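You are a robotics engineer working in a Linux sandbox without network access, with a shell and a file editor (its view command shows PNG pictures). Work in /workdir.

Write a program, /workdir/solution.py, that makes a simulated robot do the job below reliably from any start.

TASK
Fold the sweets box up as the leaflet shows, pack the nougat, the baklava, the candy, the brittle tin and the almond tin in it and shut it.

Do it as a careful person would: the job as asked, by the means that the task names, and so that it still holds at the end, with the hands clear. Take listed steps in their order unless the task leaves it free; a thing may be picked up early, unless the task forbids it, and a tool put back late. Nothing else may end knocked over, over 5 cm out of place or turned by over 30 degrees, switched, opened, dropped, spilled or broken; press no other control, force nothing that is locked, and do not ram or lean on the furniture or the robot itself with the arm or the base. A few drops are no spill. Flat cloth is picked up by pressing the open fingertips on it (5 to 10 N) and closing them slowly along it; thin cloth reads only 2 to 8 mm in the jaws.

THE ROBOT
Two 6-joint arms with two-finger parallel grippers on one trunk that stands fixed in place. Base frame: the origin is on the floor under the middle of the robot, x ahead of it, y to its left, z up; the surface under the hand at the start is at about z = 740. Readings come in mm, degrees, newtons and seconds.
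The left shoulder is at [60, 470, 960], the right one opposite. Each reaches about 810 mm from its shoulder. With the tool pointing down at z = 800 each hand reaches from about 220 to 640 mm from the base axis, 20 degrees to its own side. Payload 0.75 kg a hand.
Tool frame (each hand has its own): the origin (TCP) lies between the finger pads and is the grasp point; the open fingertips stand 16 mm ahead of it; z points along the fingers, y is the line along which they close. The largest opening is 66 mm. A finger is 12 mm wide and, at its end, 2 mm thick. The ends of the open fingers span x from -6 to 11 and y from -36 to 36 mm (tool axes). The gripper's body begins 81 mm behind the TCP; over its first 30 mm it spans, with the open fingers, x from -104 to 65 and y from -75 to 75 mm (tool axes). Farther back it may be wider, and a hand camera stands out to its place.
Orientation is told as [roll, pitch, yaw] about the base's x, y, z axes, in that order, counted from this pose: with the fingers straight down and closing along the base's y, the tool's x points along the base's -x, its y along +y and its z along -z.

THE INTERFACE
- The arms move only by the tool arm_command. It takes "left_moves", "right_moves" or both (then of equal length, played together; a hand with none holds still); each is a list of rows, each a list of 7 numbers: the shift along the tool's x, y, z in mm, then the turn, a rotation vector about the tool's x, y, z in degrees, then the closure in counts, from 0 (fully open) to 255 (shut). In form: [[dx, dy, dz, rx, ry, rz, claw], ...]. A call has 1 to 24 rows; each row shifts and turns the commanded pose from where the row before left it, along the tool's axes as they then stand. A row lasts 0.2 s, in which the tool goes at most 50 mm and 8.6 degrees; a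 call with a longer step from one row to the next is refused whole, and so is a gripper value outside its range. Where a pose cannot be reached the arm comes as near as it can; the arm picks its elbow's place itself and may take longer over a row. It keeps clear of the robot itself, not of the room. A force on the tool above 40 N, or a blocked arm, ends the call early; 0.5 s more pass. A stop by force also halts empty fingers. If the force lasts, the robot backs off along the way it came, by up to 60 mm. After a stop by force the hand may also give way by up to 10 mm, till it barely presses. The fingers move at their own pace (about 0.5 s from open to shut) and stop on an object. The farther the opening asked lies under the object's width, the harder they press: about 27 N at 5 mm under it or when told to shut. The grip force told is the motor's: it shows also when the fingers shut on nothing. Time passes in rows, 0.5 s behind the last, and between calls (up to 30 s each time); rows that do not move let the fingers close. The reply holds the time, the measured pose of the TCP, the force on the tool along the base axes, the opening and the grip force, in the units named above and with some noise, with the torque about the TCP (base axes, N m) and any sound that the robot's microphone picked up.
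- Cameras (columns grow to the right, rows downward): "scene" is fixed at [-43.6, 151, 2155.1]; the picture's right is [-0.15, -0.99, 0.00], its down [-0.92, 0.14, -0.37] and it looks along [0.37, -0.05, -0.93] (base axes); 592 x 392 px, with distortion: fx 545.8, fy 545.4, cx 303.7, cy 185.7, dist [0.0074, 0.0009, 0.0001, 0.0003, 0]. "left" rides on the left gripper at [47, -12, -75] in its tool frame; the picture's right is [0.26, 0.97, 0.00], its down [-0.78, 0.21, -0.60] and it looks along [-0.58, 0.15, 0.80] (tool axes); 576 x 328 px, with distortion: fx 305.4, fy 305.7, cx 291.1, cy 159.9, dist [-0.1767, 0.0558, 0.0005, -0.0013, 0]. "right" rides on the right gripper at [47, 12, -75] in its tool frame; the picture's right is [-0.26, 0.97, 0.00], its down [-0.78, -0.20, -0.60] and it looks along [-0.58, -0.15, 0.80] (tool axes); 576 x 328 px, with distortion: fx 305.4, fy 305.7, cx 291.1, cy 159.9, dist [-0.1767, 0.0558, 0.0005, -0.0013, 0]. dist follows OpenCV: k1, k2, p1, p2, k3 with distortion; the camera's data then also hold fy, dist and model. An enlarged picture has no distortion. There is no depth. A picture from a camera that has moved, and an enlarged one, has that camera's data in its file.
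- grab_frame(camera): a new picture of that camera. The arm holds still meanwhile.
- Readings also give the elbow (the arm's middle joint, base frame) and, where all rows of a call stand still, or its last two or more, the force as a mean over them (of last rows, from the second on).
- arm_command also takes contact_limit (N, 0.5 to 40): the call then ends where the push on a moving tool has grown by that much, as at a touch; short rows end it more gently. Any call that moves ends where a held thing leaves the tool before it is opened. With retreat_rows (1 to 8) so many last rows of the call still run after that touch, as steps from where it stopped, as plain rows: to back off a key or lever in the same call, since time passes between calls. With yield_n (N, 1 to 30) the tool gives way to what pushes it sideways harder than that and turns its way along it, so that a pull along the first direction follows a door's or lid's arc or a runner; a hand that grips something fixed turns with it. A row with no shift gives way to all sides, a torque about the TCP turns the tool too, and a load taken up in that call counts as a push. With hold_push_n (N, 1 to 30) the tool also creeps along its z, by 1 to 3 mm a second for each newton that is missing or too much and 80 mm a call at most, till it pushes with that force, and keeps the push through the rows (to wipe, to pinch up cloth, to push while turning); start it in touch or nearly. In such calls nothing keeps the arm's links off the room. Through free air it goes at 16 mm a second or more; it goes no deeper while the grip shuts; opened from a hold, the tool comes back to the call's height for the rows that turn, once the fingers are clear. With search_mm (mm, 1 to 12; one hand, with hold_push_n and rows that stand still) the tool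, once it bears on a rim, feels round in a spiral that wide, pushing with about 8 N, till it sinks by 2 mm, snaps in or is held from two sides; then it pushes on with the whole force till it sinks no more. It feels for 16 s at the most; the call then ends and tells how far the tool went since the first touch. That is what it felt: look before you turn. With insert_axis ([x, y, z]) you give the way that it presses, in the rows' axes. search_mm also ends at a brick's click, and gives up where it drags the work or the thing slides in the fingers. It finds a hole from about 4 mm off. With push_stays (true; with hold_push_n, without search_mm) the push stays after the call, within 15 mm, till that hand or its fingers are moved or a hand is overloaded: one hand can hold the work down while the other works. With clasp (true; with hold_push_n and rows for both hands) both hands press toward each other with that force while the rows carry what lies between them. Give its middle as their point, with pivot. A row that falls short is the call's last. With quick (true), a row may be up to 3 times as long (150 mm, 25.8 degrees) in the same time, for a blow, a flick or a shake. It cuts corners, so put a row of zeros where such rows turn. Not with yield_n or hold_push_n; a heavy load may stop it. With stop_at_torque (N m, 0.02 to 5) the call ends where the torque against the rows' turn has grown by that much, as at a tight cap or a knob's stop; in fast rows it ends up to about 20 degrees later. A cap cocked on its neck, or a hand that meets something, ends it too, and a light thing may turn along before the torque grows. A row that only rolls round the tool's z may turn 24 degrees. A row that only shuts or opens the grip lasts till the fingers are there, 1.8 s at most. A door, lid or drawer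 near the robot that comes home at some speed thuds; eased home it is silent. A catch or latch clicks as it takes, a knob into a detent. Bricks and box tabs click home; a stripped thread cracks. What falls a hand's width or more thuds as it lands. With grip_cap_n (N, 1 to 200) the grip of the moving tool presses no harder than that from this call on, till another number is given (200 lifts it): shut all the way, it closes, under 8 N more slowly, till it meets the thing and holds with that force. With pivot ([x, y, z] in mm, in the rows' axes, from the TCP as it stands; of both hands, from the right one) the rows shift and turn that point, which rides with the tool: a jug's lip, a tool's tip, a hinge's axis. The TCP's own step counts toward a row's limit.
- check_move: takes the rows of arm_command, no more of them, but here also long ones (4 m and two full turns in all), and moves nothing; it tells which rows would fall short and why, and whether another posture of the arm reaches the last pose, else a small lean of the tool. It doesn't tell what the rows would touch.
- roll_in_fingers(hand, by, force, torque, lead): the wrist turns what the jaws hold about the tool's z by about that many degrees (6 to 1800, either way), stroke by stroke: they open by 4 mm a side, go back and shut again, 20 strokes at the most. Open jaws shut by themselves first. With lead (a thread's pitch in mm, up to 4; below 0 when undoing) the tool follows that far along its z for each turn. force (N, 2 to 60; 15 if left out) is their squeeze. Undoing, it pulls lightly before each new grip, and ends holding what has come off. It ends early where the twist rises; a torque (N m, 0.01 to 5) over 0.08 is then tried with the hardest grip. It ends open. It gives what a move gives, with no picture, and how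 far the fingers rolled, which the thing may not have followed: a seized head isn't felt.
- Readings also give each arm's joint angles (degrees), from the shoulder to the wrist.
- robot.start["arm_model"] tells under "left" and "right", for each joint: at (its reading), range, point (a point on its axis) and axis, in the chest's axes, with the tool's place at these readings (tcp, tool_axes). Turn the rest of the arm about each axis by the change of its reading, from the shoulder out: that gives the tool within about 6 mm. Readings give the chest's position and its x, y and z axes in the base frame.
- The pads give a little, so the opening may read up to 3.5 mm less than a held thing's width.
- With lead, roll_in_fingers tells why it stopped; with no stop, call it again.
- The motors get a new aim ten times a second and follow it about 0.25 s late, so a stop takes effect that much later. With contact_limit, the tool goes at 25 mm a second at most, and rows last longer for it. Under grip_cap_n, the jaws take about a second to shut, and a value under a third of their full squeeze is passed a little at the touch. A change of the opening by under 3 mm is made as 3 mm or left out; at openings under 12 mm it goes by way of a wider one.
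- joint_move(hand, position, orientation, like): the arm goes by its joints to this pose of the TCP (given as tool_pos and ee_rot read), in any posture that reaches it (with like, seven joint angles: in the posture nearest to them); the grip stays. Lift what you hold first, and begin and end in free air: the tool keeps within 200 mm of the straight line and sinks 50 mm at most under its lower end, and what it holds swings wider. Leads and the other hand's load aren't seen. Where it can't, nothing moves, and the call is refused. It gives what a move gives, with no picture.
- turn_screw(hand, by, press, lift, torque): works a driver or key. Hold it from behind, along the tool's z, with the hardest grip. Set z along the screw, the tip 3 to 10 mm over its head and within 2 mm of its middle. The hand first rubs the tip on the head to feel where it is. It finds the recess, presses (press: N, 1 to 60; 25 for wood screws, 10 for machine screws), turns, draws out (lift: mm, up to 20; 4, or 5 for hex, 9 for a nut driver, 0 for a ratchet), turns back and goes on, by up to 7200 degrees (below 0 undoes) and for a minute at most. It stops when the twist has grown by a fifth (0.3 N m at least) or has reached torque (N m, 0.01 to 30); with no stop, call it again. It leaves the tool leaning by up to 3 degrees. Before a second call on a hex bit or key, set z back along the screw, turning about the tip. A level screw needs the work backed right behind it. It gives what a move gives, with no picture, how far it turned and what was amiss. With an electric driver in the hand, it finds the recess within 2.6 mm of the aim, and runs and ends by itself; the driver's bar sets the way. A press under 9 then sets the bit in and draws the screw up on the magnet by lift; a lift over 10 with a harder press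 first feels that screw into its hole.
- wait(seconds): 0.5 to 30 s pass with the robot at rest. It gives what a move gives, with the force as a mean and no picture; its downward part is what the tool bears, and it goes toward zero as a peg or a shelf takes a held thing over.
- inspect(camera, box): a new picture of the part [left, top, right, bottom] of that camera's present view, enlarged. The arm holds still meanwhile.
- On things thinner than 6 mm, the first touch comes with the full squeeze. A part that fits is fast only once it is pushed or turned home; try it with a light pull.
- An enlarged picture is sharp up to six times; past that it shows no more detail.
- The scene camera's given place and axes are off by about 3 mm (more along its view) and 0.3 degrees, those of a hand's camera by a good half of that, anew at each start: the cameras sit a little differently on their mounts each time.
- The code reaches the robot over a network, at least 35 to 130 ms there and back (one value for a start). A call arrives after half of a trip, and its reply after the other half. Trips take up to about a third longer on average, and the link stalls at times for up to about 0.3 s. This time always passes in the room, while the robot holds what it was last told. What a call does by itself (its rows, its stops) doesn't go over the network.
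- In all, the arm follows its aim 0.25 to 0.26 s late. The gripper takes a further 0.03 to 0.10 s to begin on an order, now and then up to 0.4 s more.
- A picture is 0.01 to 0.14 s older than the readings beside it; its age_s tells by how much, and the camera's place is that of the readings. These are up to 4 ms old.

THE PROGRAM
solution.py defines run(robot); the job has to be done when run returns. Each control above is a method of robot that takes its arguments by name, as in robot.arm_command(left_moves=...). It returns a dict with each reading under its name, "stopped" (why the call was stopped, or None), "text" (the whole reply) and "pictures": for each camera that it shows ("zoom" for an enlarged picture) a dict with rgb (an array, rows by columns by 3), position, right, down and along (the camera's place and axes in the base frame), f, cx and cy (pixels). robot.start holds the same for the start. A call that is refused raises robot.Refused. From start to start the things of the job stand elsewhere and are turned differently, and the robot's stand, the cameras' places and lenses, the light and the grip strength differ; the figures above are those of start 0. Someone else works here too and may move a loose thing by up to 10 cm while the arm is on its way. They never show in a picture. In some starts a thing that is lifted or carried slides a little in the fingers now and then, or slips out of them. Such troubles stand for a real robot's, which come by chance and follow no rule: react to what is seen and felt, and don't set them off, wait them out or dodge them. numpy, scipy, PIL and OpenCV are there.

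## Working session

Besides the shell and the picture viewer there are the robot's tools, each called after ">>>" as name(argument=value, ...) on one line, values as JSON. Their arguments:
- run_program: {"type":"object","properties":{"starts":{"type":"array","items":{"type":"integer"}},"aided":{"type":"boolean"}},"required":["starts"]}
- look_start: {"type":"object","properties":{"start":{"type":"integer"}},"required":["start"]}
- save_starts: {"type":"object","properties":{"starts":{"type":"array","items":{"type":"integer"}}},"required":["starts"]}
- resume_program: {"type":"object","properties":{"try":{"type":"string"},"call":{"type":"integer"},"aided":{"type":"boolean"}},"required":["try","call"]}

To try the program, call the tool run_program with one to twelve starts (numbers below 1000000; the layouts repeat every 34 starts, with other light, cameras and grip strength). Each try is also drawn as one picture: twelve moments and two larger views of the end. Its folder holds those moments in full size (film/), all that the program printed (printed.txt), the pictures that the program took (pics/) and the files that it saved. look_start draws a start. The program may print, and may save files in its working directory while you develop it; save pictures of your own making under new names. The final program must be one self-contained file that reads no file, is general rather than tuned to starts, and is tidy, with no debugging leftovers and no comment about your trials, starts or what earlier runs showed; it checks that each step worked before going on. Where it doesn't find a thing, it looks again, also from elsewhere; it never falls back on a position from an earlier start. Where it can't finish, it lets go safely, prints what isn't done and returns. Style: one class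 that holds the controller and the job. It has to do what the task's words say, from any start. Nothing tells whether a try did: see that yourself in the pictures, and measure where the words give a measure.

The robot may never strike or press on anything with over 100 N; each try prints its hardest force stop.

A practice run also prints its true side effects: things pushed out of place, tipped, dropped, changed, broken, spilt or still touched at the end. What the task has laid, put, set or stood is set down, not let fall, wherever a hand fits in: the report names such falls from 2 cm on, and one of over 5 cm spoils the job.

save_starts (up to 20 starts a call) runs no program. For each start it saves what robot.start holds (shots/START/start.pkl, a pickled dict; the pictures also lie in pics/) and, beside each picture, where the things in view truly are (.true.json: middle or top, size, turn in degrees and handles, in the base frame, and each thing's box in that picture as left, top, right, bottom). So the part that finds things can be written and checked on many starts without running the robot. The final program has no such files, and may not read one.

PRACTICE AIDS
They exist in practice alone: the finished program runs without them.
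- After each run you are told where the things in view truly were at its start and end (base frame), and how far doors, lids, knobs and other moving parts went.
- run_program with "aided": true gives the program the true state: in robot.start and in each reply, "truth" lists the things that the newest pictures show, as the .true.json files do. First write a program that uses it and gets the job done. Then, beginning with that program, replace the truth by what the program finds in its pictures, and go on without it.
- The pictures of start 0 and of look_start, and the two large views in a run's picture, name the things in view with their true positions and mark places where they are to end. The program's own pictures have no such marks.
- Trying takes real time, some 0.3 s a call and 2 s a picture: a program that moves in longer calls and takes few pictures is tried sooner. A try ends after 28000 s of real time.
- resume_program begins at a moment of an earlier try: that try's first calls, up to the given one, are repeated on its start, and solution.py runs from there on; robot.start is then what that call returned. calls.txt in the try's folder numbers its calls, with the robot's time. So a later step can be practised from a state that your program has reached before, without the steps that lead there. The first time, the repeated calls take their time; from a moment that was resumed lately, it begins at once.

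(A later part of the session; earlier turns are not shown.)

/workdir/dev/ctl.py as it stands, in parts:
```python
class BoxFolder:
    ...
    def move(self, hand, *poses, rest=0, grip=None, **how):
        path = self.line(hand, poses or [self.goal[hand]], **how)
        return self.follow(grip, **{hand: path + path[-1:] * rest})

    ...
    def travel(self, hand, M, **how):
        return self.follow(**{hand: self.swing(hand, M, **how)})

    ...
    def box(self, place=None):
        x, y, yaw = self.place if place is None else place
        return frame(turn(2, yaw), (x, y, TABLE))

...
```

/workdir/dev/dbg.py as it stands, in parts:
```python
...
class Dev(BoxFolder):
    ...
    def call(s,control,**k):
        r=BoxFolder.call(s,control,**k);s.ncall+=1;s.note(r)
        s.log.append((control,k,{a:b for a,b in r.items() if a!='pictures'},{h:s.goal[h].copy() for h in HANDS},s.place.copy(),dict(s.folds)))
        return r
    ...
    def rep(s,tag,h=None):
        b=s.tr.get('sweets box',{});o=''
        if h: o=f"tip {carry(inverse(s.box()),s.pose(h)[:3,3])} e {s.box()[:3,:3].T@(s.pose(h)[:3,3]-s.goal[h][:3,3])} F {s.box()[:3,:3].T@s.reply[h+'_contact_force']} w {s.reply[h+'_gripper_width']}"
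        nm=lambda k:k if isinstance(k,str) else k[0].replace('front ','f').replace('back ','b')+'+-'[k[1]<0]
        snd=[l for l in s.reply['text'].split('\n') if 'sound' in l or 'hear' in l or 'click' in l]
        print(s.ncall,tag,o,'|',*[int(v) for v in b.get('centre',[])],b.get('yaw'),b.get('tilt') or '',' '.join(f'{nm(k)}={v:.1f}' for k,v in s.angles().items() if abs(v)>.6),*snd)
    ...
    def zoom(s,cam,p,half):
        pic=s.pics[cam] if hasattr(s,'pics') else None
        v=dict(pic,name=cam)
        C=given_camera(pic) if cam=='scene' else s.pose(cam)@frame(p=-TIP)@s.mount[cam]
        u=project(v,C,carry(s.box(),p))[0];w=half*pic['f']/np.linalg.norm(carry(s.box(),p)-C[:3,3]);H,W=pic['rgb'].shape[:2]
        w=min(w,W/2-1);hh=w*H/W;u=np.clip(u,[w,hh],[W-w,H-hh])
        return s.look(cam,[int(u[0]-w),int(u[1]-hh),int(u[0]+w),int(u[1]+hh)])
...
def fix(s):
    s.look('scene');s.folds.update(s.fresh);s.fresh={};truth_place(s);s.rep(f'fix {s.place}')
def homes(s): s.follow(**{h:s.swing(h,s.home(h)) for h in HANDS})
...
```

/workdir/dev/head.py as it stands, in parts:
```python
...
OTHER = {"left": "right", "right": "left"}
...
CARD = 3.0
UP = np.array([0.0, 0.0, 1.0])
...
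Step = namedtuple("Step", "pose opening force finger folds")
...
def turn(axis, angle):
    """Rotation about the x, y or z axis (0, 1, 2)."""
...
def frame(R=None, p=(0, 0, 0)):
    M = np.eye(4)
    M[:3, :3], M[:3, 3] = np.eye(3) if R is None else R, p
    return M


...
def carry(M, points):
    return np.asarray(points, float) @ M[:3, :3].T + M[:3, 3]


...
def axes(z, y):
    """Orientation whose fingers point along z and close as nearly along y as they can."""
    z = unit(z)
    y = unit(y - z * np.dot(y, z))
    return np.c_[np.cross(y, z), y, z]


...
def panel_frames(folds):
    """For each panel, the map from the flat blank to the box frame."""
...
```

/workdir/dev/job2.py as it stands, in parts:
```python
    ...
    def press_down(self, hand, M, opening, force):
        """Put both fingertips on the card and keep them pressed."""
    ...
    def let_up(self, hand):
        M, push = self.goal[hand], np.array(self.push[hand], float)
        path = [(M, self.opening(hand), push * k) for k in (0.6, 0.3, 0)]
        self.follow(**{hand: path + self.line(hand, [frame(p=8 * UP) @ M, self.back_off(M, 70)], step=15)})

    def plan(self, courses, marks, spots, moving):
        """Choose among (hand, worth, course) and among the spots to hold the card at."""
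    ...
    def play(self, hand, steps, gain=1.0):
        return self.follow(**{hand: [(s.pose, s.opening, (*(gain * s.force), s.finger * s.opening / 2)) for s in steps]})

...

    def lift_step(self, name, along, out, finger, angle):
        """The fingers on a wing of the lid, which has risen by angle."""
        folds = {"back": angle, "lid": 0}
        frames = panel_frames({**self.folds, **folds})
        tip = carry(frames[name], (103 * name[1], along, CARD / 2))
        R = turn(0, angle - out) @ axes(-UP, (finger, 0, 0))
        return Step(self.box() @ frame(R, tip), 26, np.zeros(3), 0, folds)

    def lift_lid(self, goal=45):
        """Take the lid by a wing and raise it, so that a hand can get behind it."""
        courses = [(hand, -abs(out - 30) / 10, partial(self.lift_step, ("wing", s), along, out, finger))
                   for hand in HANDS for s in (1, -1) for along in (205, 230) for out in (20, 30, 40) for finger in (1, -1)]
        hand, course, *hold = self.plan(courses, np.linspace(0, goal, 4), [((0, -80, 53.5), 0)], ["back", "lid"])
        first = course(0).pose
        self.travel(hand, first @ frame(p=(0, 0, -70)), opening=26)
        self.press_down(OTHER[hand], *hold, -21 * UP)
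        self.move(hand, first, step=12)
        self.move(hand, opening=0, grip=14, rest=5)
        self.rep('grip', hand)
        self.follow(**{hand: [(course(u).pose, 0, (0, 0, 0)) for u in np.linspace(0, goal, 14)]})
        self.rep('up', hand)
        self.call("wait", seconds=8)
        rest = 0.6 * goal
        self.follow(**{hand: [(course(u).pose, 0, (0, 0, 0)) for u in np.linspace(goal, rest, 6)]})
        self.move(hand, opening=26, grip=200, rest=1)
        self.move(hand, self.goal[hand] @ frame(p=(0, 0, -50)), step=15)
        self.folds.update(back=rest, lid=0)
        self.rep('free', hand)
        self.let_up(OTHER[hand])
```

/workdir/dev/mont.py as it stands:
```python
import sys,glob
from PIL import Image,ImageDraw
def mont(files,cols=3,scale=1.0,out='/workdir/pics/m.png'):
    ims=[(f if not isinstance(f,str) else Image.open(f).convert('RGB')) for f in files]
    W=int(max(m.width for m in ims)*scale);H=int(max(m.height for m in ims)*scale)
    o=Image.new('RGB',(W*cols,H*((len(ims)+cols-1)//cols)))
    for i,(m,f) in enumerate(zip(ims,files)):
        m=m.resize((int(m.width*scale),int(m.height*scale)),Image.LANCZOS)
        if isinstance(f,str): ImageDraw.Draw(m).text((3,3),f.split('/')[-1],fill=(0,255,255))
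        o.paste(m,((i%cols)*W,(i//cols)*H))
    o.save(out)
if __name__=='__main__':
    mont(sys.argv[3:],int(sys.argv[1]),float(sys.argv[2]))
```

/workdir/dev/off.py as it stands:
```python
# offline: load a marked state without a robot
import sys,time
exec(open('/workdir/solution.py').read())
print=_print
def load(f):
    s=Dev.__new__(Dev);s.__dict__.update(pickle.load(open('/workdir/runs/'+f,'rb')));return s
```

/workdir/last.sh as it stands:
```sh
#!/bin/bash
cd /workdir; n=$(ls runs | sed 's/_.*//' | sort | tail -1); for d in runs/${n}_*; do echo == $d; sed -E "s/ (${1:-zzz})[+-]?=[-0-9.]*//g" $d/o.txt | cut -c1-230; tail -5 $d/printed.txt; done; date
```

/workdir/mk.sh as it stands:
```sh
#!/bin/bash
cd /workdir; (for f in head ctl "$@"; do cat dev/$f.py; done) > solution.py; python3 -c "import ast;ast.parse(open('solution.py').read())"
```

>>> resume_program(try="043_start11", call=468, aided=true)

```text
start 11: the program ran to its end; ended at 851 s after 58 calls; force stops 0; side effects: none; picture: runs/044_start11/film.png
truly, at the start (base frame, mm): sweets box middle [406.0, 5.0, 741.0], turned 2.0 degrees; nougat middle [379.0, 410.0, 750.0], turned -50.0 degrees; sweets box inside top [406.0, 7.0, 743.0], turned 2.0 degrees; baklava middle [578.0, 377.0, 750.0], turned 137.0 degrees; candy middle [650.0, 348.0, 750.0], turned -89.0 degrees; brittle tin middle [679.0, -324.0, 750.0], turned 46.0 degrees; almond tin middle [353.0, -310.0, 750.0], turned 44.0 degrees; sweets box left front ear middle [301.0, -109.0, 741.0], turned to -0.0 degrees (shut 90.0, open 0.0); sweets box front wall middle [410.0, -104.0, 741.0], turned to -0.0 degrees (shut 90.0, open 0.0); sweets box left side middle [297.0, 1.0, 741.0], turned to 0.0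 degrees (shut 90.0, open 0.0); sweets box wall top middle [411.0, -132.0, 741.0], turned to -0.0 degrees (shut 90.0, open 0.0); sweets box inner wall middle [412.0, -160.0, 741.0], turned to -0.0 degrees (shut 90.0, open 0.0); sweets box right front ear middle [519.0, -101.0, 741.0], turned to -0.0 degrees (shut 90.0, open 0.0); sweets box left back ear middle [293.0, 110.0, 741.0], turned to 0.0 degrees (shut 90.0, open 0.0); sweets box right side middle [515.0, 9.0, 741.0], turned to 0.0 degrees (shut 90.0, open 0.0); sweets box back wall middle [402.0, 114.0, 741.0], turned to -0.0 degrees (shut 90.0, open 0.0)
truly, at the end (base frame, mm): sweets box middle [408.0, -70.0, 741.0], turned 3.0 degrees; nougat middle [379.0, 410.0, 750.0], turned -50.0 degrees; sweets box inside top [408.0, -68.0, 743.0], turned 3.0 degrees; baklava middle [578.0, 377.0, 750.0], turned 137.0 degrees; candy middle [650.0, 348.0, 750.0], turned -89.0 degrees; brittle tin middle [679.0, -324.0, 750.0], turned 46.0 degrees; almond tin middle [353.0, -310.0, 750.0], turned 44.0 degrees; sweets box lid flap middle [392.0, 223.0, 780.0], turned to 78.4 degrees (shut 90.0, open 0.0); sweets box wall top middle [413.0, -151.0, 792.0], turned to 83.7 degrees (shut 90.0, open 0.0); sweets box left lid wing middle [317.0, 140.0, 773.0], turned to 90.2 degrees (shut 90.0, open 0.0); sweets box front wall middle [413.0, -154.0, 767.0], turned to 89.5 degrees (shut 90.0, open 0.0); sweets box inner wall middle [413.0, -147.0, 768.0], turned to 95.5 degrees (shut 90.0, open 0.0); sweets box lid middle [397.0, 142.0, 753.0], turned to -2.4 degrees (shut 90.0, open 0.0); sweets box right lid wing middle [476.0, 148.0, 773.0], turned to 90.8 degrees (shut 90.0, open 0.0); sweets box right front ear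 middle [468.0, -148.0, 767.0], turned to 89.6 degrees (shut 90.0, open 0.0); sweets box left side middle [324.0, -75.0, 767.0], turned to 88.9 degrees (shut 90.0, open 0.0)
truly, parts that move: sweets box left front ear turns from 90 (shut) to 0 (open) degrees: -0 at the start, -0 to -0 on the way, -0 at the end; sweets box front wall turns from 90 (shut) to 0 (open) degrees: -0 at the start, -0 to 90.5 on the way, 89.5 at the end; sweets box left side turns from 90 (shut) to 0 (open) degrees: 0 at the start, 0 to 89 on the way, 88.9 at the end; sweets box wall top turns from 90 (shut) to 0 (open) degrees: -0 at the start, -0 to 83.7 on the way, 83.7 at the end; sweets box inner wall turns from 90 (shut) to 0 (open) degrees: -0 at the start, -0 to 97.1 on the way, 95.5 at the end; sweets box right front ear turns from 90 (shut) to 0 (open) degrees: -0 at the start, -0 to 90.8 on the way, 89.6 at the end; sweets box left back ear turns from 90 (shut) to 0 (open) degrees: 0 at the start, -6 to 146.9 on the way, 84.3 at the end; sweets box right side turns from 90 (shut) to 0 (open) degrees: 0 at the start, 0 to 89 on the way, 88.9 at the end
```

```bash
cd /workdir && ./last.sh 'fear|side|front|rim|inner'
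```

```text
== runs/044_start11
pinch ('wing', -1) ('left', 0, 0, -1) 16.6
474 shut x 2.3 g 15.4 tip [-102.2  227.8    2. ] e [-2.9 -0.2  0.2] F [-4.9  2.9 25.1] w 40.7 | 408 -69 742 3.0  wing-=12.6 flap=78.5 bear-=84.3 wing+=94.9 bear+=88.8
475 roll 38.2 tip [-97.5 227.9  16.1] e [ 0.2 -0.1  0.4] F [-1.6  2.2 19.8] w 38.2 | 408 -69 742 3.0  wing-=54.5 flap=78.5 bear-=84.3 wing+=94.9 bear+=88.8
480 fix [408.1 -68.5   3.3]  | 408 -69 742 3.0  flap=78.5 wing-=29.1 wing+=94.9
plan [('wing', -1)] 7.7 [7.7 4. ] right [ 0.4  0.5 -0.8] [17.8 -6.1] [  5.3 223.9   4.9] [ 0.  -0.4 -0.9] 40
485 press tip [  4.7 223.2   5.4] e [ 0.1 -0.1 -0.1] F [ 4.  -2.8 17. ] w 39.9 | 408 -69 741 3.0  flap=78.5 wing+=94.9 wing-=29.1 bear+=88.8 bear-=84.3
500 got 144 off 2.0 gain 0.72 tip [-47.8 213.1  19.2] e [-0.8  0.1 -2.6] F [-6.3 -5.6  5.4] w 21.2 | 408 -69 742 3.0  wing-=148.0 flap=78.5 wing+=94.9 bear-=84.3 bear+=88.8
502 eased tip [-77.1 214.4  26. ] e [-1.6  1.4 -6.4] F [ 3.1  6.5 -2.7] w 23.9 | 408 -69 742 3.0  wing-=90.3 flap=78.4 wing+=94.9 bear-=84.3 bear+=88.8
505 free tip [-84.8 192.  110.2] e [-0.   1.1 -3.7] F [ 0.9 -0.4 -2. ] w 37.0 | 408 -69 742 3.0  flap=78.4 wing+=94.9 wing-=90.3 bear-=84.3 bear+=88.8
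507 fix [408.5 -68.5   3.1]  | 408 -69 742 3.0  flap=78.4 wing-=90.3 wing+=94.9
MARK wings call 507 t 809.2
plan ['back', 'lid'] 18 [18. -1.] left [ 0.  -0.6 -0.8] [18.  0.] [ -0.  -80.   53.5] [ 0.  0. -1.] 0
515 press tip [ -0.3 -79.8  54.3] e [ 0.   0.1 -0.1] F [ 2.3  2.4 17. ] w 0.0 | 408 -69 741 3.0  wing+=94.9 flap=78.4
518 grip tip [ 78.1 204.5  25.5] e [ 0.6 -0.5  0.6] F [0.5 1.  1.1] w 2.1 | 408 -69 742 3.0  wing+=90.1 flap=78.4
519 up tip [ 80.7 158.4 103.8] e [3.2 5.4 0.2] F [-4.5  7.2 -0.8] w 2.1 | 409 -69 746 3.0 3 wing+=89.0 lid=12.1 flap=78.4 bear+=88.8
523 free tip [ 76.9 191.9 124.8] e [-0.6 -0.5 -1.2] F [ 0.  0. -1.] w 26.2 | 408 -70 741 3.0  wing+=90.8 lid=-2.4 flap=78.4
526 fix [408.  -70.1   3.5]  | 408 -70 741 3.0  flap=78.4 wing-=90.2 lid=-2.4 wing+=90.8
MARK end call 526 t 851.2
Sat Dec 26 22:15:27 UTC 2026
```

```bash
cd /workdir && python3 - <<'EOF'
t=open('dev/job2.py').read()
a=t.index('    def lift_step(self')
t=t[:a]+'''    def lift_step(self, name, along, out, finger, angle):
        """The fingers on a wing of the lid, which has risen by angle."""
        folds = {"back": angle, "lid": 0}
        F = self.box() @ panel_frames({**self.folds, **folds})[name]
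        R = self.box()[:3, :3] @ turn(0, 0.7 * angle - out) @ axes(-UP, (finger, 0, 0))
        return Step(frame(R, carry(F, (103 * name[1], along, CARD / 2))), 26, F[:3, 1] * angle / 35, 0, folds)

    def lift_lid(self, goal=70):
        """Take the lid by a wing and raise it, so that a hand can get behind it."""
        courses = [(hand, -abs(out - 30) / 10, partial(self.lift_step, ("wing", s), along, out, finger))
                   for hand in HANDS for s in (1, -1) for along in (195, 215) for out in (20, 30, 40) for finger in (1, -1)]
        spots = [((x, y, CARD), y / 10) for x in (-30, 0, 30) for y in (-20, 10)]
        hand, course, *hold = self.plan(courses, np.linspace(0, goal, 4), spots, ["back", "lid"])
        first = course(0).pose
        self.travel(hand, first @ frame(p=(0, 0, -70)), opening=26)
        self.press_down(OTHER[hand], *hold, -21 * UP)
        self.move(hand, first, step=12)
        self.move(hand, opening=0, grip=12, rest=5)
        self.rep('grip', hand)
        for a in (0, goal / 2):
            self.play(hand, [course(u)._replace(opening=0) for u in np.linspace(a, a + goal / 2, 9)[1:]])
            self.rep('up', hand)
        self.call("wait", seconds=8)
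        rest = 0.45 * goal
        self.play(hand, [course(u)._replace(opening=0) for u in np.linspace(goal, rest, 9)], 0)
        self.rep('down', hand)
        self.move(hand, opening=26, grip=200, rest=1)
        self.move(hand, self.goal[hand] @ frame(p=(0, 0, -50)), step=15)
        self.folds.update(back=rest, lid=0)
        self.rep('free', hand)
        self.let_up(OTHER[hand])
'''
open('dev/job2.py','w').write(t)
EOF
cat > dev/e1.py <<'EOF'
STATE='044_start11/wings.pkl'
def exp(s):
    s.lift_lid()
    homes(s);fix(s);print(s.tr['sweets box lid'])
    s.zoom('scene',(0,100,60),260)
EOF
./mk.sh job job2 dbg e1; cat > /tmp/a.py <<'EOF'
exec(open('/workdir/dev/off.py').read())
s=load('044_start11/wings.pkl')
class Stop(Exception): pass
def st(*a,**k): raise Stop
s.travel=st
for f,a,after in ((s.lift_lid,(70,),0),):
    try: f(*a)
    except Stop: pass
    except Failed as e: print(e)
EOF
python3 /tmp/a.py
```

```text
plan ['back', 'lid'] 10.9 [10.9  0. ] left [ 0.  -0.5 -0.9] [18.   4.4] [-1.3 14.2  4.2] [-0.1  0.2 -1. ] 66.0
```

>>> resume_program(try="044_start11", call=507, aided=true)

```text
start 11: the program ran to its end; ended at 855 s after 21 calls; force stops 0; side effects: none; picture: runs/045_start11/film.png
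truly, at the start (base frame, mm): sweets box middle [406.0, 5.0, 741.0], turned 2.0 degrees; nougat middle [379.0, 410.0, 750.0], turned -50.0 degrees; sweets box inside top [406.0, 7.0, 743.0], turned 2.0 degrees; baklava middle [578.0, 377.0, 750.0], turned 137.0 degrees; candy middle [650.0, 348.0, 750.0], turned -89.0 degrees; brittle tin middle [679.0, -324.0, 750.0], turned 46.0 degrees; almond tin middle [353.0, -310.0, 750.0], turned 44.0 degrees; sweets box left front ear middle [301.0, -109.0, 741.0], turned to -0.0 degrees (shut 90.0, open 0.0); sweets box front wall middle [410.0, -104.0, 741.0], turned to -0.0 degrees (shut 90.0, open 0.0); sweets box left side middle [297.0, 1.0, 741.0], turned to 0.0 degrees (shut 90.0, open 0.0); sweets box wall top middle [411.0, -132.0, 741.0], turned to -0.0 degrees (shut 90.0, open 0.0); sweets box inner wall middle [412.0, -160.0, 741.0], turned to -0.0 degrees (shut 90.0, open 0.0); sweets box right front ear middle [519.0, -101.0, 741.0], turned to -0.0 degrees (shut 90.0, open 0.0); sweets box left back ear middle [293.0, 110.0, 741.0], turned to 0.0 degrees (shut 90.0, open 0.0); sweets box right side middle [515.0, 9.0, 741.0], turned to 0.0 degrees (shut 90.0, open 0.0); sweets box back wall middle [402.0, 114.0, 741.0], turned to -0.0 degrees (shut 90.0, open 0.0)
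truly, at the end (base frame, mm): sweets box middle [408.0, -69.0, 741.0], turned 3.0 degrees; nougat middle [379.0, 410.0, 750.0], turned -50.0 degrees; baklava middle [578.0, 377.0, 750.0], turned 137.0 degrees; candy middle [650.0, 348.0, 750.0], turned -89.0 degrees; brittle tin middle [679.0, -324.0, 750.0], turned 46.0 degrees; almond tin middle [353.0, -310.0, 750.0], turned 44.0 degrees; sweets box lid flap middle [392.0, 195.0, 855.0], turned to 78.4 degrees (shut 90.0, open 0.0); sweets box left lid wing middle [317.0, 119.0, 818.0], turned to 90.0 degrees (shut 90.0, open 0.0); sweets box wall top middle [413.0, -150.0, 792.0], turned to 82.0 degrees (shut 90.0, open 0.0); sweets box lid middle [396.0, 130.0, 800.0], turned to -0.8 degrees (shut 90.0, open 0.0); sweets box front wall middle [413.0, -154.0, 767.0], turned to 89.5 degrees (shut 90.0, open 0.0); sweets box inner wall middle [413.0, -146.0, 768.0], turned to 97.1 degrees (shut 90.0, open 0.0); sweets box right lid wing middle [474.0, 129.0, 818.0], turned to 94.9 degrees (shut 90.0, open 0.0); sweets box left side middle [324.0, -74.0, 767.0], turned to 88.8 degrees (shut 90.0, open 0.0); sweets box back wall middle [402.0, 37.0, 753.0], turned to 27.2 degrees (shut 90.0, open 0.0); sweets box right side middle [492.0, -64.0, 767.0], turned to 88.8 degrees (shut 90.0, open 0.0)
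truly, parts that move: sweets box left front ear turns from 90 (shut) to 0 (open) degrees: -0 at the start, -0 to -0 on the way, -0 at the end; sweets box front wall turns from 90 (shut) to 0 (open) degrees: -0 at the start, -0 to 89.5 on the way, 89.5 at the end; sweets box left side turns from 90 (shut) to 0 (open) degrees: 0 at the start, 0 to 88.8 on the way, 88.8 at the end; sweets box wall top turns from 90 (shut) to 0 (open) degrees: -0 at the start, -0 to 82.1 on the way, 82 at the end; sweets box inner wall turns from 90 (shut) to 0 (open) degrees: -0 at the start, -0 to 97.1 on the way, 97.1 at the end; sweets box right front ear turns from 90 (shut) to 0 (open) degrees: -0 at the start, -0 to -0 on the way, -0 at the end; sweets box left back ear turns from 90 (shut) to 0 (open) degrees: 0 at the start, 0 to 87.8 on the way, 87.5 at the end; sweets box right side turns from 90 (shut) to 0 (open) degrees: 0 at the start, 0 to 88.8 on the way, 88.8 at the end
```

```bash
cd /workdir && ./last.sh 'fear|side|front|rim|inner'; python3 dev/mont.py 1 1.5 runs/045_start11/pics/*zoom.png
```

```text
== runs/045_start11
plan ['back', 'lid'] 10.9 [10.9  0. ] left [ 0.  -0.5 -0.9] [18.   4.4] [-1.3 14.2  4.2] [-0.1  0.2 -1. ] 66.0
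515 press tip [ 0.1 14.6  4.9] e [-0.  -0.3 -0.4] F [ 3.1  5.5 15.2] w 65.3 | 408 -69 741 3.0  wing-=90.3 bear+=88.8 bear-=84.3 flap=78.4
518 grip tip [-80.9 215.9  24.6] e [-1.5  0.9 -0.4] F [ 1.3 -2.4  0.2] w 2.1 | 408 -69 741 3.0  wing-=89.7 bear+=88.8 bear-=84.3
519 up tip [-80.6 181.9  91.5] e [-1.2  4.1 -4.4] F [-3.   3.7 -2. ] w 2.1 | 408 -69 741 3.0  wing-=90.3 lid=4.5 bear+=88.8 bear-=84.3 back=29.5
520 up tip [-80.3 108.4 132.6] e [-0.9  1.7 -0.1] F [-3.6  8.2 -3.6] w 2.1 | 408 -69 741 3.0  wing-=90.4 back=67.6 lid=2.4 bear+=88.8 bear-=87.8
522 down tip [-81.1 180.2  91.8] e [-1.7 -3.2  1.8] F [ 0.7 -2.7  0.2] w 2.1 | 408 -69 741 3.0  wing-=90.0 lid=6.9 bear+=88.8 bear-=87.5 back=28.3
524 free tip [-78.9 189.  138.9] e [ 0.5 -1.3 -0.6] F [ 0.2 -0.3 -2.2] w 26.2 | 408 -69 741 3.0  wing-=90.0 bear+=88.8 bear-=87.5 back=27.2 flap=78.4
527 fix [408.  -69.2   3.5]  | 408 -69 741 3.0  flap=78.4 wing-=90.0 lid=-0.8 wing+=94.9 back=27.2
{'name': 'sweets box lid', 'centre': [396.0, 130.0, 800.0], 'moves': 'turns', 'axis': [1.0, 0.06, 0.0], 'pivot': [400.0, 59.0, 764.0], 'now': -0.8, 'shut_open': [90.0, 0.0]}
MARK end call 528 t 854.4
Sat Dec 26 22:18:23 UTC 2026
```

View /workdir/pics/m.png

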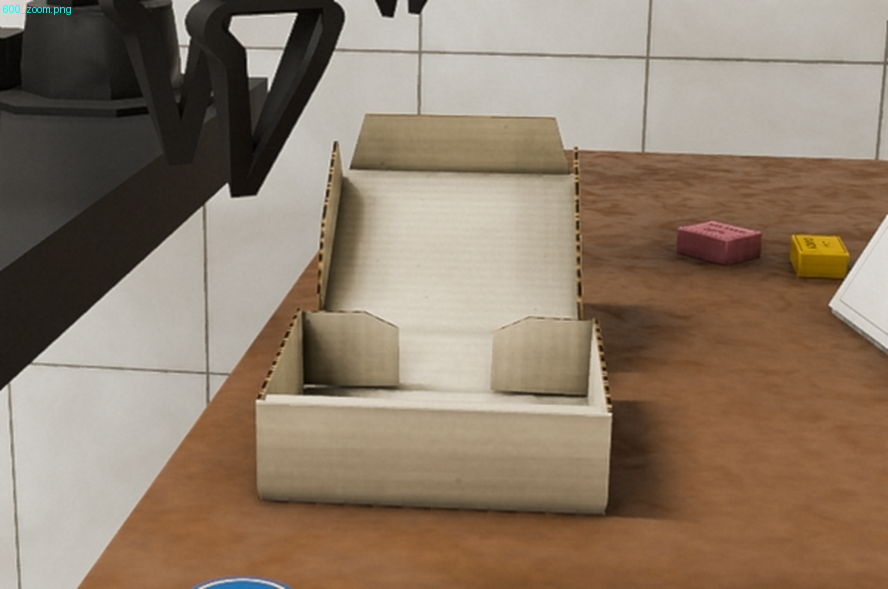

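```bash
cd /workdir && ls && wc -l dev/*.py && cat mk.sh last.sh && cat dev/head.py
```

```text
dev
last.sh
mk.sh
pics
runs
shots
solution.py
start0
   30 dev/base.py
  347 dev/ctl.py
   93 dev/dbg.py
    5 dev/e1.py
   66 dev/fit1.py
   33 dev/fit2.py
   34 dev/fit3.py
  249 dev/head.py
   15 dev/hm.py
   70 dev/job.py
  280 dev/job2.py
   68 dev/kin.py
    7 dev/lg.py
   13 dev/mont.py
    6 dev/off.py
   12 dev/piv.py
   18 dev/rect.py
   18 dev/rect2.py
   11 dev/t1.py
   17 dev/top.py
   20 dev/tq.py
   32 dev/tq2.py
   22 dev/tq3.py
   10 dev/tr.py
 1476 total
#!/bin/bash
cd /workdir; (for f in head ctl "$@"; do cat dev/$f.py; done) > solution.py; python3 -c "import ast;ast.parse(open('solution.py').read())"
#!/bin/bash
cd /workdir; n=$(ls runs | sed 's/_.*//' | sort | tail -1); for d in runs/${n}_*; do echo == $d; sed -E "s/ (${1:-zzz})[+-]?=[-0-9.]*//g" $d/o.txt | cut -c1-230; tail -5 $d/printed.txt; done; date
"""Fold a mailer box from its flat blank, pack five sweets in it and shut it.

Lengths are in mm, angles in degrees, forces in N.  The box frame has its origin
on the table under the middle of the floor panel, with y toward the lid.
"""
from collections import namedtuple
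from functools import partial
from itertools import product

import cv2
import numpy as np
from scipy.ndimage import map_coordinates
from scipy.optimize import least_squares
from scipy.spatial.transform import Rotation

HANDS = ("left", "right")
SIDE = {"left": 1, "right": -1}
OTHER = {"left": "right", "right": "left"}
TABLE = 740.0
CARD = 3.0
UP = np.array([0.0, 0.0, 1.0])

# The arms: links, joint senses and limits, servo stiffness, sag and friction.
SHOULDER = {h: np.array([60.0, 470.0 * SIDE[h], 960.0]) for h in HANDS}
SENSE = {"left": np.array([-1.0, 1, 1, -1, 1, -1]), "right": np.ones(6)}
UPPER_ARM, FOREARM, WRIST = np.array([59.55, 0.0, 300.0]), 300.0, 199.7
FLANGE = np.array([[0.0, 0, 1], [0, 1, 0], [-1, 0, 0]])
DOWN = np.diag([-1.0, 1.0, -1.0])
JOINT_LOW = np.array([-170.0, -100, 14, -165, 10, -170])
JOINT_HIGH = np.array([170.0, 68, 170, 165, 122, 170])
SERVO = np.radians([80.0, 250, 210, 55, 110, 35])
SAG = np.array([0.0, 0.21, 0.07, 1.5, 1.5, 4.0])
PLAY = np.array([0.28, 0.70, 0.52, 0.05, 0.10, 0.30])
TIP = np.array([3.0, 0.0, 16.0])
OPEN = 66.0
BITE = 13.0

# A hand as balls (x, y, distance behind the fingertips, radius); a finger's y counts from its inner face.
FINGER = np.array([(k * x, y, h, r) for x, y, h, r in (
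    (2.5, 1.7, 3, 2.3), (4.5, 3.3, 10, 3), (6.5, 5.6, 20, 4), (8.5, 8.4, 32, 5.5), (11.5, 11.6, 46, 7.3),
    (14.5, 15.3, 62, 9.5), (13, 16.5, 78, 12)) for k in (1, -1)])
BODY = np.array([(x, y, 101, 15) for x in (-9, 14) for y in range(-63, 64, 21)] + [
    (50, 12, 95, 16), (30, 12, 100, 12), (-97, 0, 131, 33), (-60, 0, 127, 30), (-9, 0, 131, 32),
    (0, 0, 175, 44), (0, 0, 216, 46)], float)

# The blank: for each panel its parent, a point and the axis of its crease, and its outline.
PANELS = {
    "floor": (None, None, None, [(84, -84), (84, 84), (-84, 84), (-84, -84)]),
    "front": ("floor", (0, -84), (-1, 0), [(85, -134), (85, -84), (-85, -84), (-85, -134)]),
    "rim": ("front", (0, -134), (-1, 0), [(81, -141), (81, -134), (-81, -134), (-81, -141)]),
    "inner": ("rim", (0, -141), (-1, 0), [
        (-78.2, -189.8), (-64, -189.8), (-61.8, -193), (-30.8, -193), (-28.3, -189.8), (28.3, -189.8),
        (30.8, -193), (61.8, -193), (64, -189.8), (78.2, -189.8), (80.7, -141), (-80.7, -141)]),
    "back": ("floor", (0, 84), (1, 0), [(84, 84), (84, 134.3), (-84, 134.3), (-84, 84)]),
    "lid": ("back", (0, 134.3), (1, 0), [(80.3, 134.3), (80.3, 292.5), (-80.3, 292.5), (-80.3, 134.3)]),
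    "flap": ("lid", (0, 292.5), (1, 0), [(74.7, 292.5), (63, 334.2), (-63, 334.2), (-74.7, 292.5)]),
}
for _s in (1, -1):
    for _name, _parent, _point, _axis, _outline in (
            ("side", "floor", (84, 0), (0, -_s), [(84, -81.6), (134, -81.6), (134, 81.6), (84, 81.6)]),
            ("front ear", ("side", _s), (0, -81), (-1, 0),
             [(87.5, -141.3), (122, -141.3), (131.8, -121.5), (131.8, -81.6), (87.5, -81.6)]),
            ("back ear", ("side", _s), (0, 81), (1, 0),
             [(87.5, 81.6), (131.8, 81.6), (131.8, 117.5), (122, 138), (87.5, 138)]),
            ("wing", "lid", (79.5, 0), (0, -_s), [
                (80.3, 141), (87.6, 142.3), (96.6, 148.3), (103.5, 156), (113.2, 170.3), (121.3, 187),
                (121.3, 269.5), (80.3, 286)])):
        PANELS[_name, _s] = (_parent, (_point[0] * _s, _point[1]), _axis, [(x * _s, y) for x, y in _outline][::_s])


Step = namedtuple("Step", "pose opening force finger folds")


class Failed(Exception):
    """A step of the job could not be done."""


def turn(axis, angle):
    """Rotation about the x, y or z axis (0, 1, 2)."""
    c, s = np.cos(np.radians(angle)), np.sin(np.radians(angle))
    i, j = (axis + 1) % 3, (axis + 2) % 3
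    R = np.eye(3)
    R[i, i], R[i, j], R[j, i], R[j, j] = c, -s, s, c
    return R


def spin(vector):
    return cv2.Rodrigues(np.radians(np.asarray(vector, float)))[0]


def spin_of(R):
    return Rotation.from_matrix(R).as_rotvec(degrees=True)


def frame(R=None, p=(0, 0, 0)):
    M = np.eye(4)
    M[:3, :3], M[:3, 3] = np.eye(3) if R is None else R, p
    return M


def inverse(M):
    return frame(M[:3, :3].T, -M[:3, :3].T @ M[:3, 3])


def carry(M, points):
    return np.asarray(points, float) @ M[:3, :3].T + M[:3, 3]


def blend(A, B, t):
    R = A[:3, :3] @ spin(t * spin_of(A[:3, :3].T @ B[:3, :3]))
    return frame(R, A[:3, 3] + t * (B[:3, 3] - A[:3, 3]))


def unit(v):
    return np.asarray(v, float) / np.linalg.norm(v)


def wrap(angle):
    return (angle + 180) % 360 - 180


def lean(heading, tilt, roll=0.0):
    """Fingers leaning by tilt from straight down toward heading, rolled about themselves."""
    return turn(2, heading) @ turn(1, -tilt) @ DOWN @ turn(2, roll)


def axes(z, y):
    """Orientation whose fingers point along z and close as nearly along y as they can."""
    z = unit(z)
    y = unit(y - z * np.dot(y, z))
    return np.c_[np.cross(y, z), y, z]


def sin(angle):
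    return np.sin(np.radians(angle))


def cos(angle):
    return np.cos(np.radians(angle))


def arm_chain(hand, q):
    """Pose of the TCP, and each joint's axis and a point on it."""
    q = q * SENSE[hand]
    R1 = turn(2, q[0])
    R2 = R1 @ turn(1, q[1])
    R3 = R2 @ turn(1, q[2] - 90)
    R5 = R3 @ turn(0, q[3]) @ turn(1, q[4])
    elbow = SHOULDER[hand] + R2 @ UPPER_ARM
    wrist = elbow + FOREARM * R3[:, 0]
    axes = np.array([UP, R1[:, 1], R1[:, 1], R3[:, 0], R5[:, 1], R5[:, 0]]) * SENSE[hand][:, None]
    points = np.array([SHOULDER[hand], SHOULDER[hand], elbow, wrist, wrist, wrist])
    return frame(R5 @ turn(0, q[5]) @ FLANGE, wrist + WRIST * R5[:, 0]), axes, points


def arm_angles(hand, M):
    """Joint angles that put the TCP at M; out of reach, the elbow comes out straight."""
    R = M[:3, :3] @ FLANGE.T
    w = M[:3, 3] - WRIST * R[:, 0] - SHOULDER[hand]
    upper, d = np.linalg.norm(UPPER_ARM), np.linalg.norm(w)
    crook = np.arctan2(UPPER_ARM[0], UPPER_ARM[2])
    at_shoulder = np.arccos(np.clip((upper ** 2 + d ** 2 - FOREARM ** 2) / (2 * upper * d), -1, 1))
    at_elbow = np.arccos(np.clip((upper ** 2 + FOREARM ** 2 - d ** 2) / (2 * upper * FOREARM), -1, 1))
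    q = np.degrees([np.arctan2(w[1], w[0]), np.arccos(w[2] / d) - at_shoulder - crook, np.pi - at_elbow + crook])
    W = (turn(2, q[0]) @ turn(1, q[1] + q[2] - 90)).T @ R
    wrist = [np.arctan2(W[1, 0], -W[2, 0]), np.arccos(np.clip(W[0, 0], -1, 1)), np.arctan2(W[0, 1], W[0, 2])]
    return np.r_[q, np.degrees(wrist)] * SENSE[hand]


def joint_loads(hand, q, force):
    """Torques (N m) at the joints from the arm's weight, and from a force (x, y, z[, aside]) at the fingertips."""
    M, axes, points = arm_chain(hand, q)
    shoulder, elbow, wrist = points[1:4]
    masses = ((0.8, 0.6 * elbow + 0.4 * shoulder, 2), (0.32, 0.65 * elbow + 0.35 * wrist, 3),
              (0.41, 0.15 * elbow + 0.85 * wrist, 4), (0.12, wrist + 45 * M[:3, 2], 5),
              (0.45, carry(M, (-8, 0, -95)), 6))
    weight = np.zeros(6)
    for mass, at, joints in masses:
        weight[:joints] += (np.cross(at - points, -9.81e-3 * mass * UP) * axes).sum(1)[:joints]
    at = carry(M, TIP + (0, sum(force[3:]), 0))
    return weight, (np.cross(at - points, force[:3]) * axes).sum(1) / 1000


def hand_balls(hand, M, opening):
    """Balls (centre, radius, distance behind the fingertips) that cover a hand at M and its forearm."""
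    finger = FINGER + (0, opening / 2, 0, 0)
    balls = np.r_[finger, finger * (1, -1, 1, 1), BODY * (1, -SIDE[hand], 1, 1)]
    elbow, wrist = arm_chain(hand, arm_angles(hand, M @ frame(p=-TIP)))[2][2:4]
    arm = np.c_[np.linspace(wrist, elbow, 7)[1:], np.full((6, 2), (36, 300))]
    return np.r_[np.c_[carry(M, balls[:, :3] * (1, 1, -1)), balls[:, 3], balls[:, 2]], arm]


def room_between(a, b):
    """Least gap between two sets of balls; near the fingertips a gap counts for more."""
    gap = np.linalg.norm(a[:, None, :3] - b[:, :3], axis=2) - a[:, 3:4] - b[:, 3]
    return (gap * np.maximum(1, 70 / (np.maximum(a[:, 4:], b[:, 4]) + 20))).min()


def panel_frames(folds):
    """For each panel, the map from the flat blank to the box frame."""
    frames = {}
    for name, (parent, point, axis, _) in PANELS.items():
        if parent is None:
            frames[name] = np.eye(4)
        else:
            R, p = spin(np.r_[axis, 0] * folds.get(name, 0.0)), np.r_[point, CARD / 2]
            frames[name] = frames[parent] @ frame(R, p - R @ p)
    return frames


def cut_edges(spacing):
    """Points along the blank's outer cut edges, as (panel, point, outward normal)."""
    shapes = [np.float32(panel[3]) for panel in PANELS.values()]
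    found = []
    for name, shape in zip(PANELS, shapes):
        for a, b in zip(shape, np.roll(shape, -1, 0)):
            length = np.linalg.norm(b - a)
            along, count = (b - a) / length, max(1, int(length / spacing))
            normal = np.array([along[1], -along[0]], float)
            for s in 2 + (np.arange(count) + 0.5) / count * (length - 4) if length > 8 else ():
                p = a + along * s
                if all(cv2.pointPolygonTest(other, tuple(p + 6 * normal), True) < -2 for other in shapes):
                    found.append((name, np.r_[p, CARD], np.r_[normal, 0]))
    return found


def project(picture, camera, points):
    """Pixels of points seen from the camera pose, and whether they fall inside the picture."""
    X = (np.asarray(points, float) - camera[:3, 3]) @ camera[:3, :3]
    depth = np.maximum(X[..., 2], 1e-3)
    x, y = X[..., 0] / depth, X[..., 1] / depth
    r2 = np.minimum(x * x + y * y, 4)
    k1, k2, p1, p2, k3 = picture.get("dist", np.zeros(5))
    gain = 1 + r2 * (k1 + r2 * (k2 + r2 * k3))
    u = (x * gain + 2 * p1 * x * y + p2 * (r2 + 2 * x * x)) * picture["f"] + picture["cx"]
    v = (y * gain + 2 * p2 * x * y + p1 * (r2 + 2 * y * y)) * picture.get("fy", picture["f"]) + picture["cy"]
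    rows, columns = picture["rgb"].shape[:2]
    return np.stack([u, v], -1), (X[..., 2] > 20) & (u > 2) & (u < columns - 3) & (v > 2) & (v < rows - 3)


def sample(image, pixels):
    return map_coordinates(image, [pixels[..., 1], pixels[..., 0]], order=1, mode="nearest")


def given_camera(picture):
    U, _, V = np.linalg.svd(np.c_[picture["right"], picture["down"], picture["along"]])
    return frame(U @ V, picture["position"])
```

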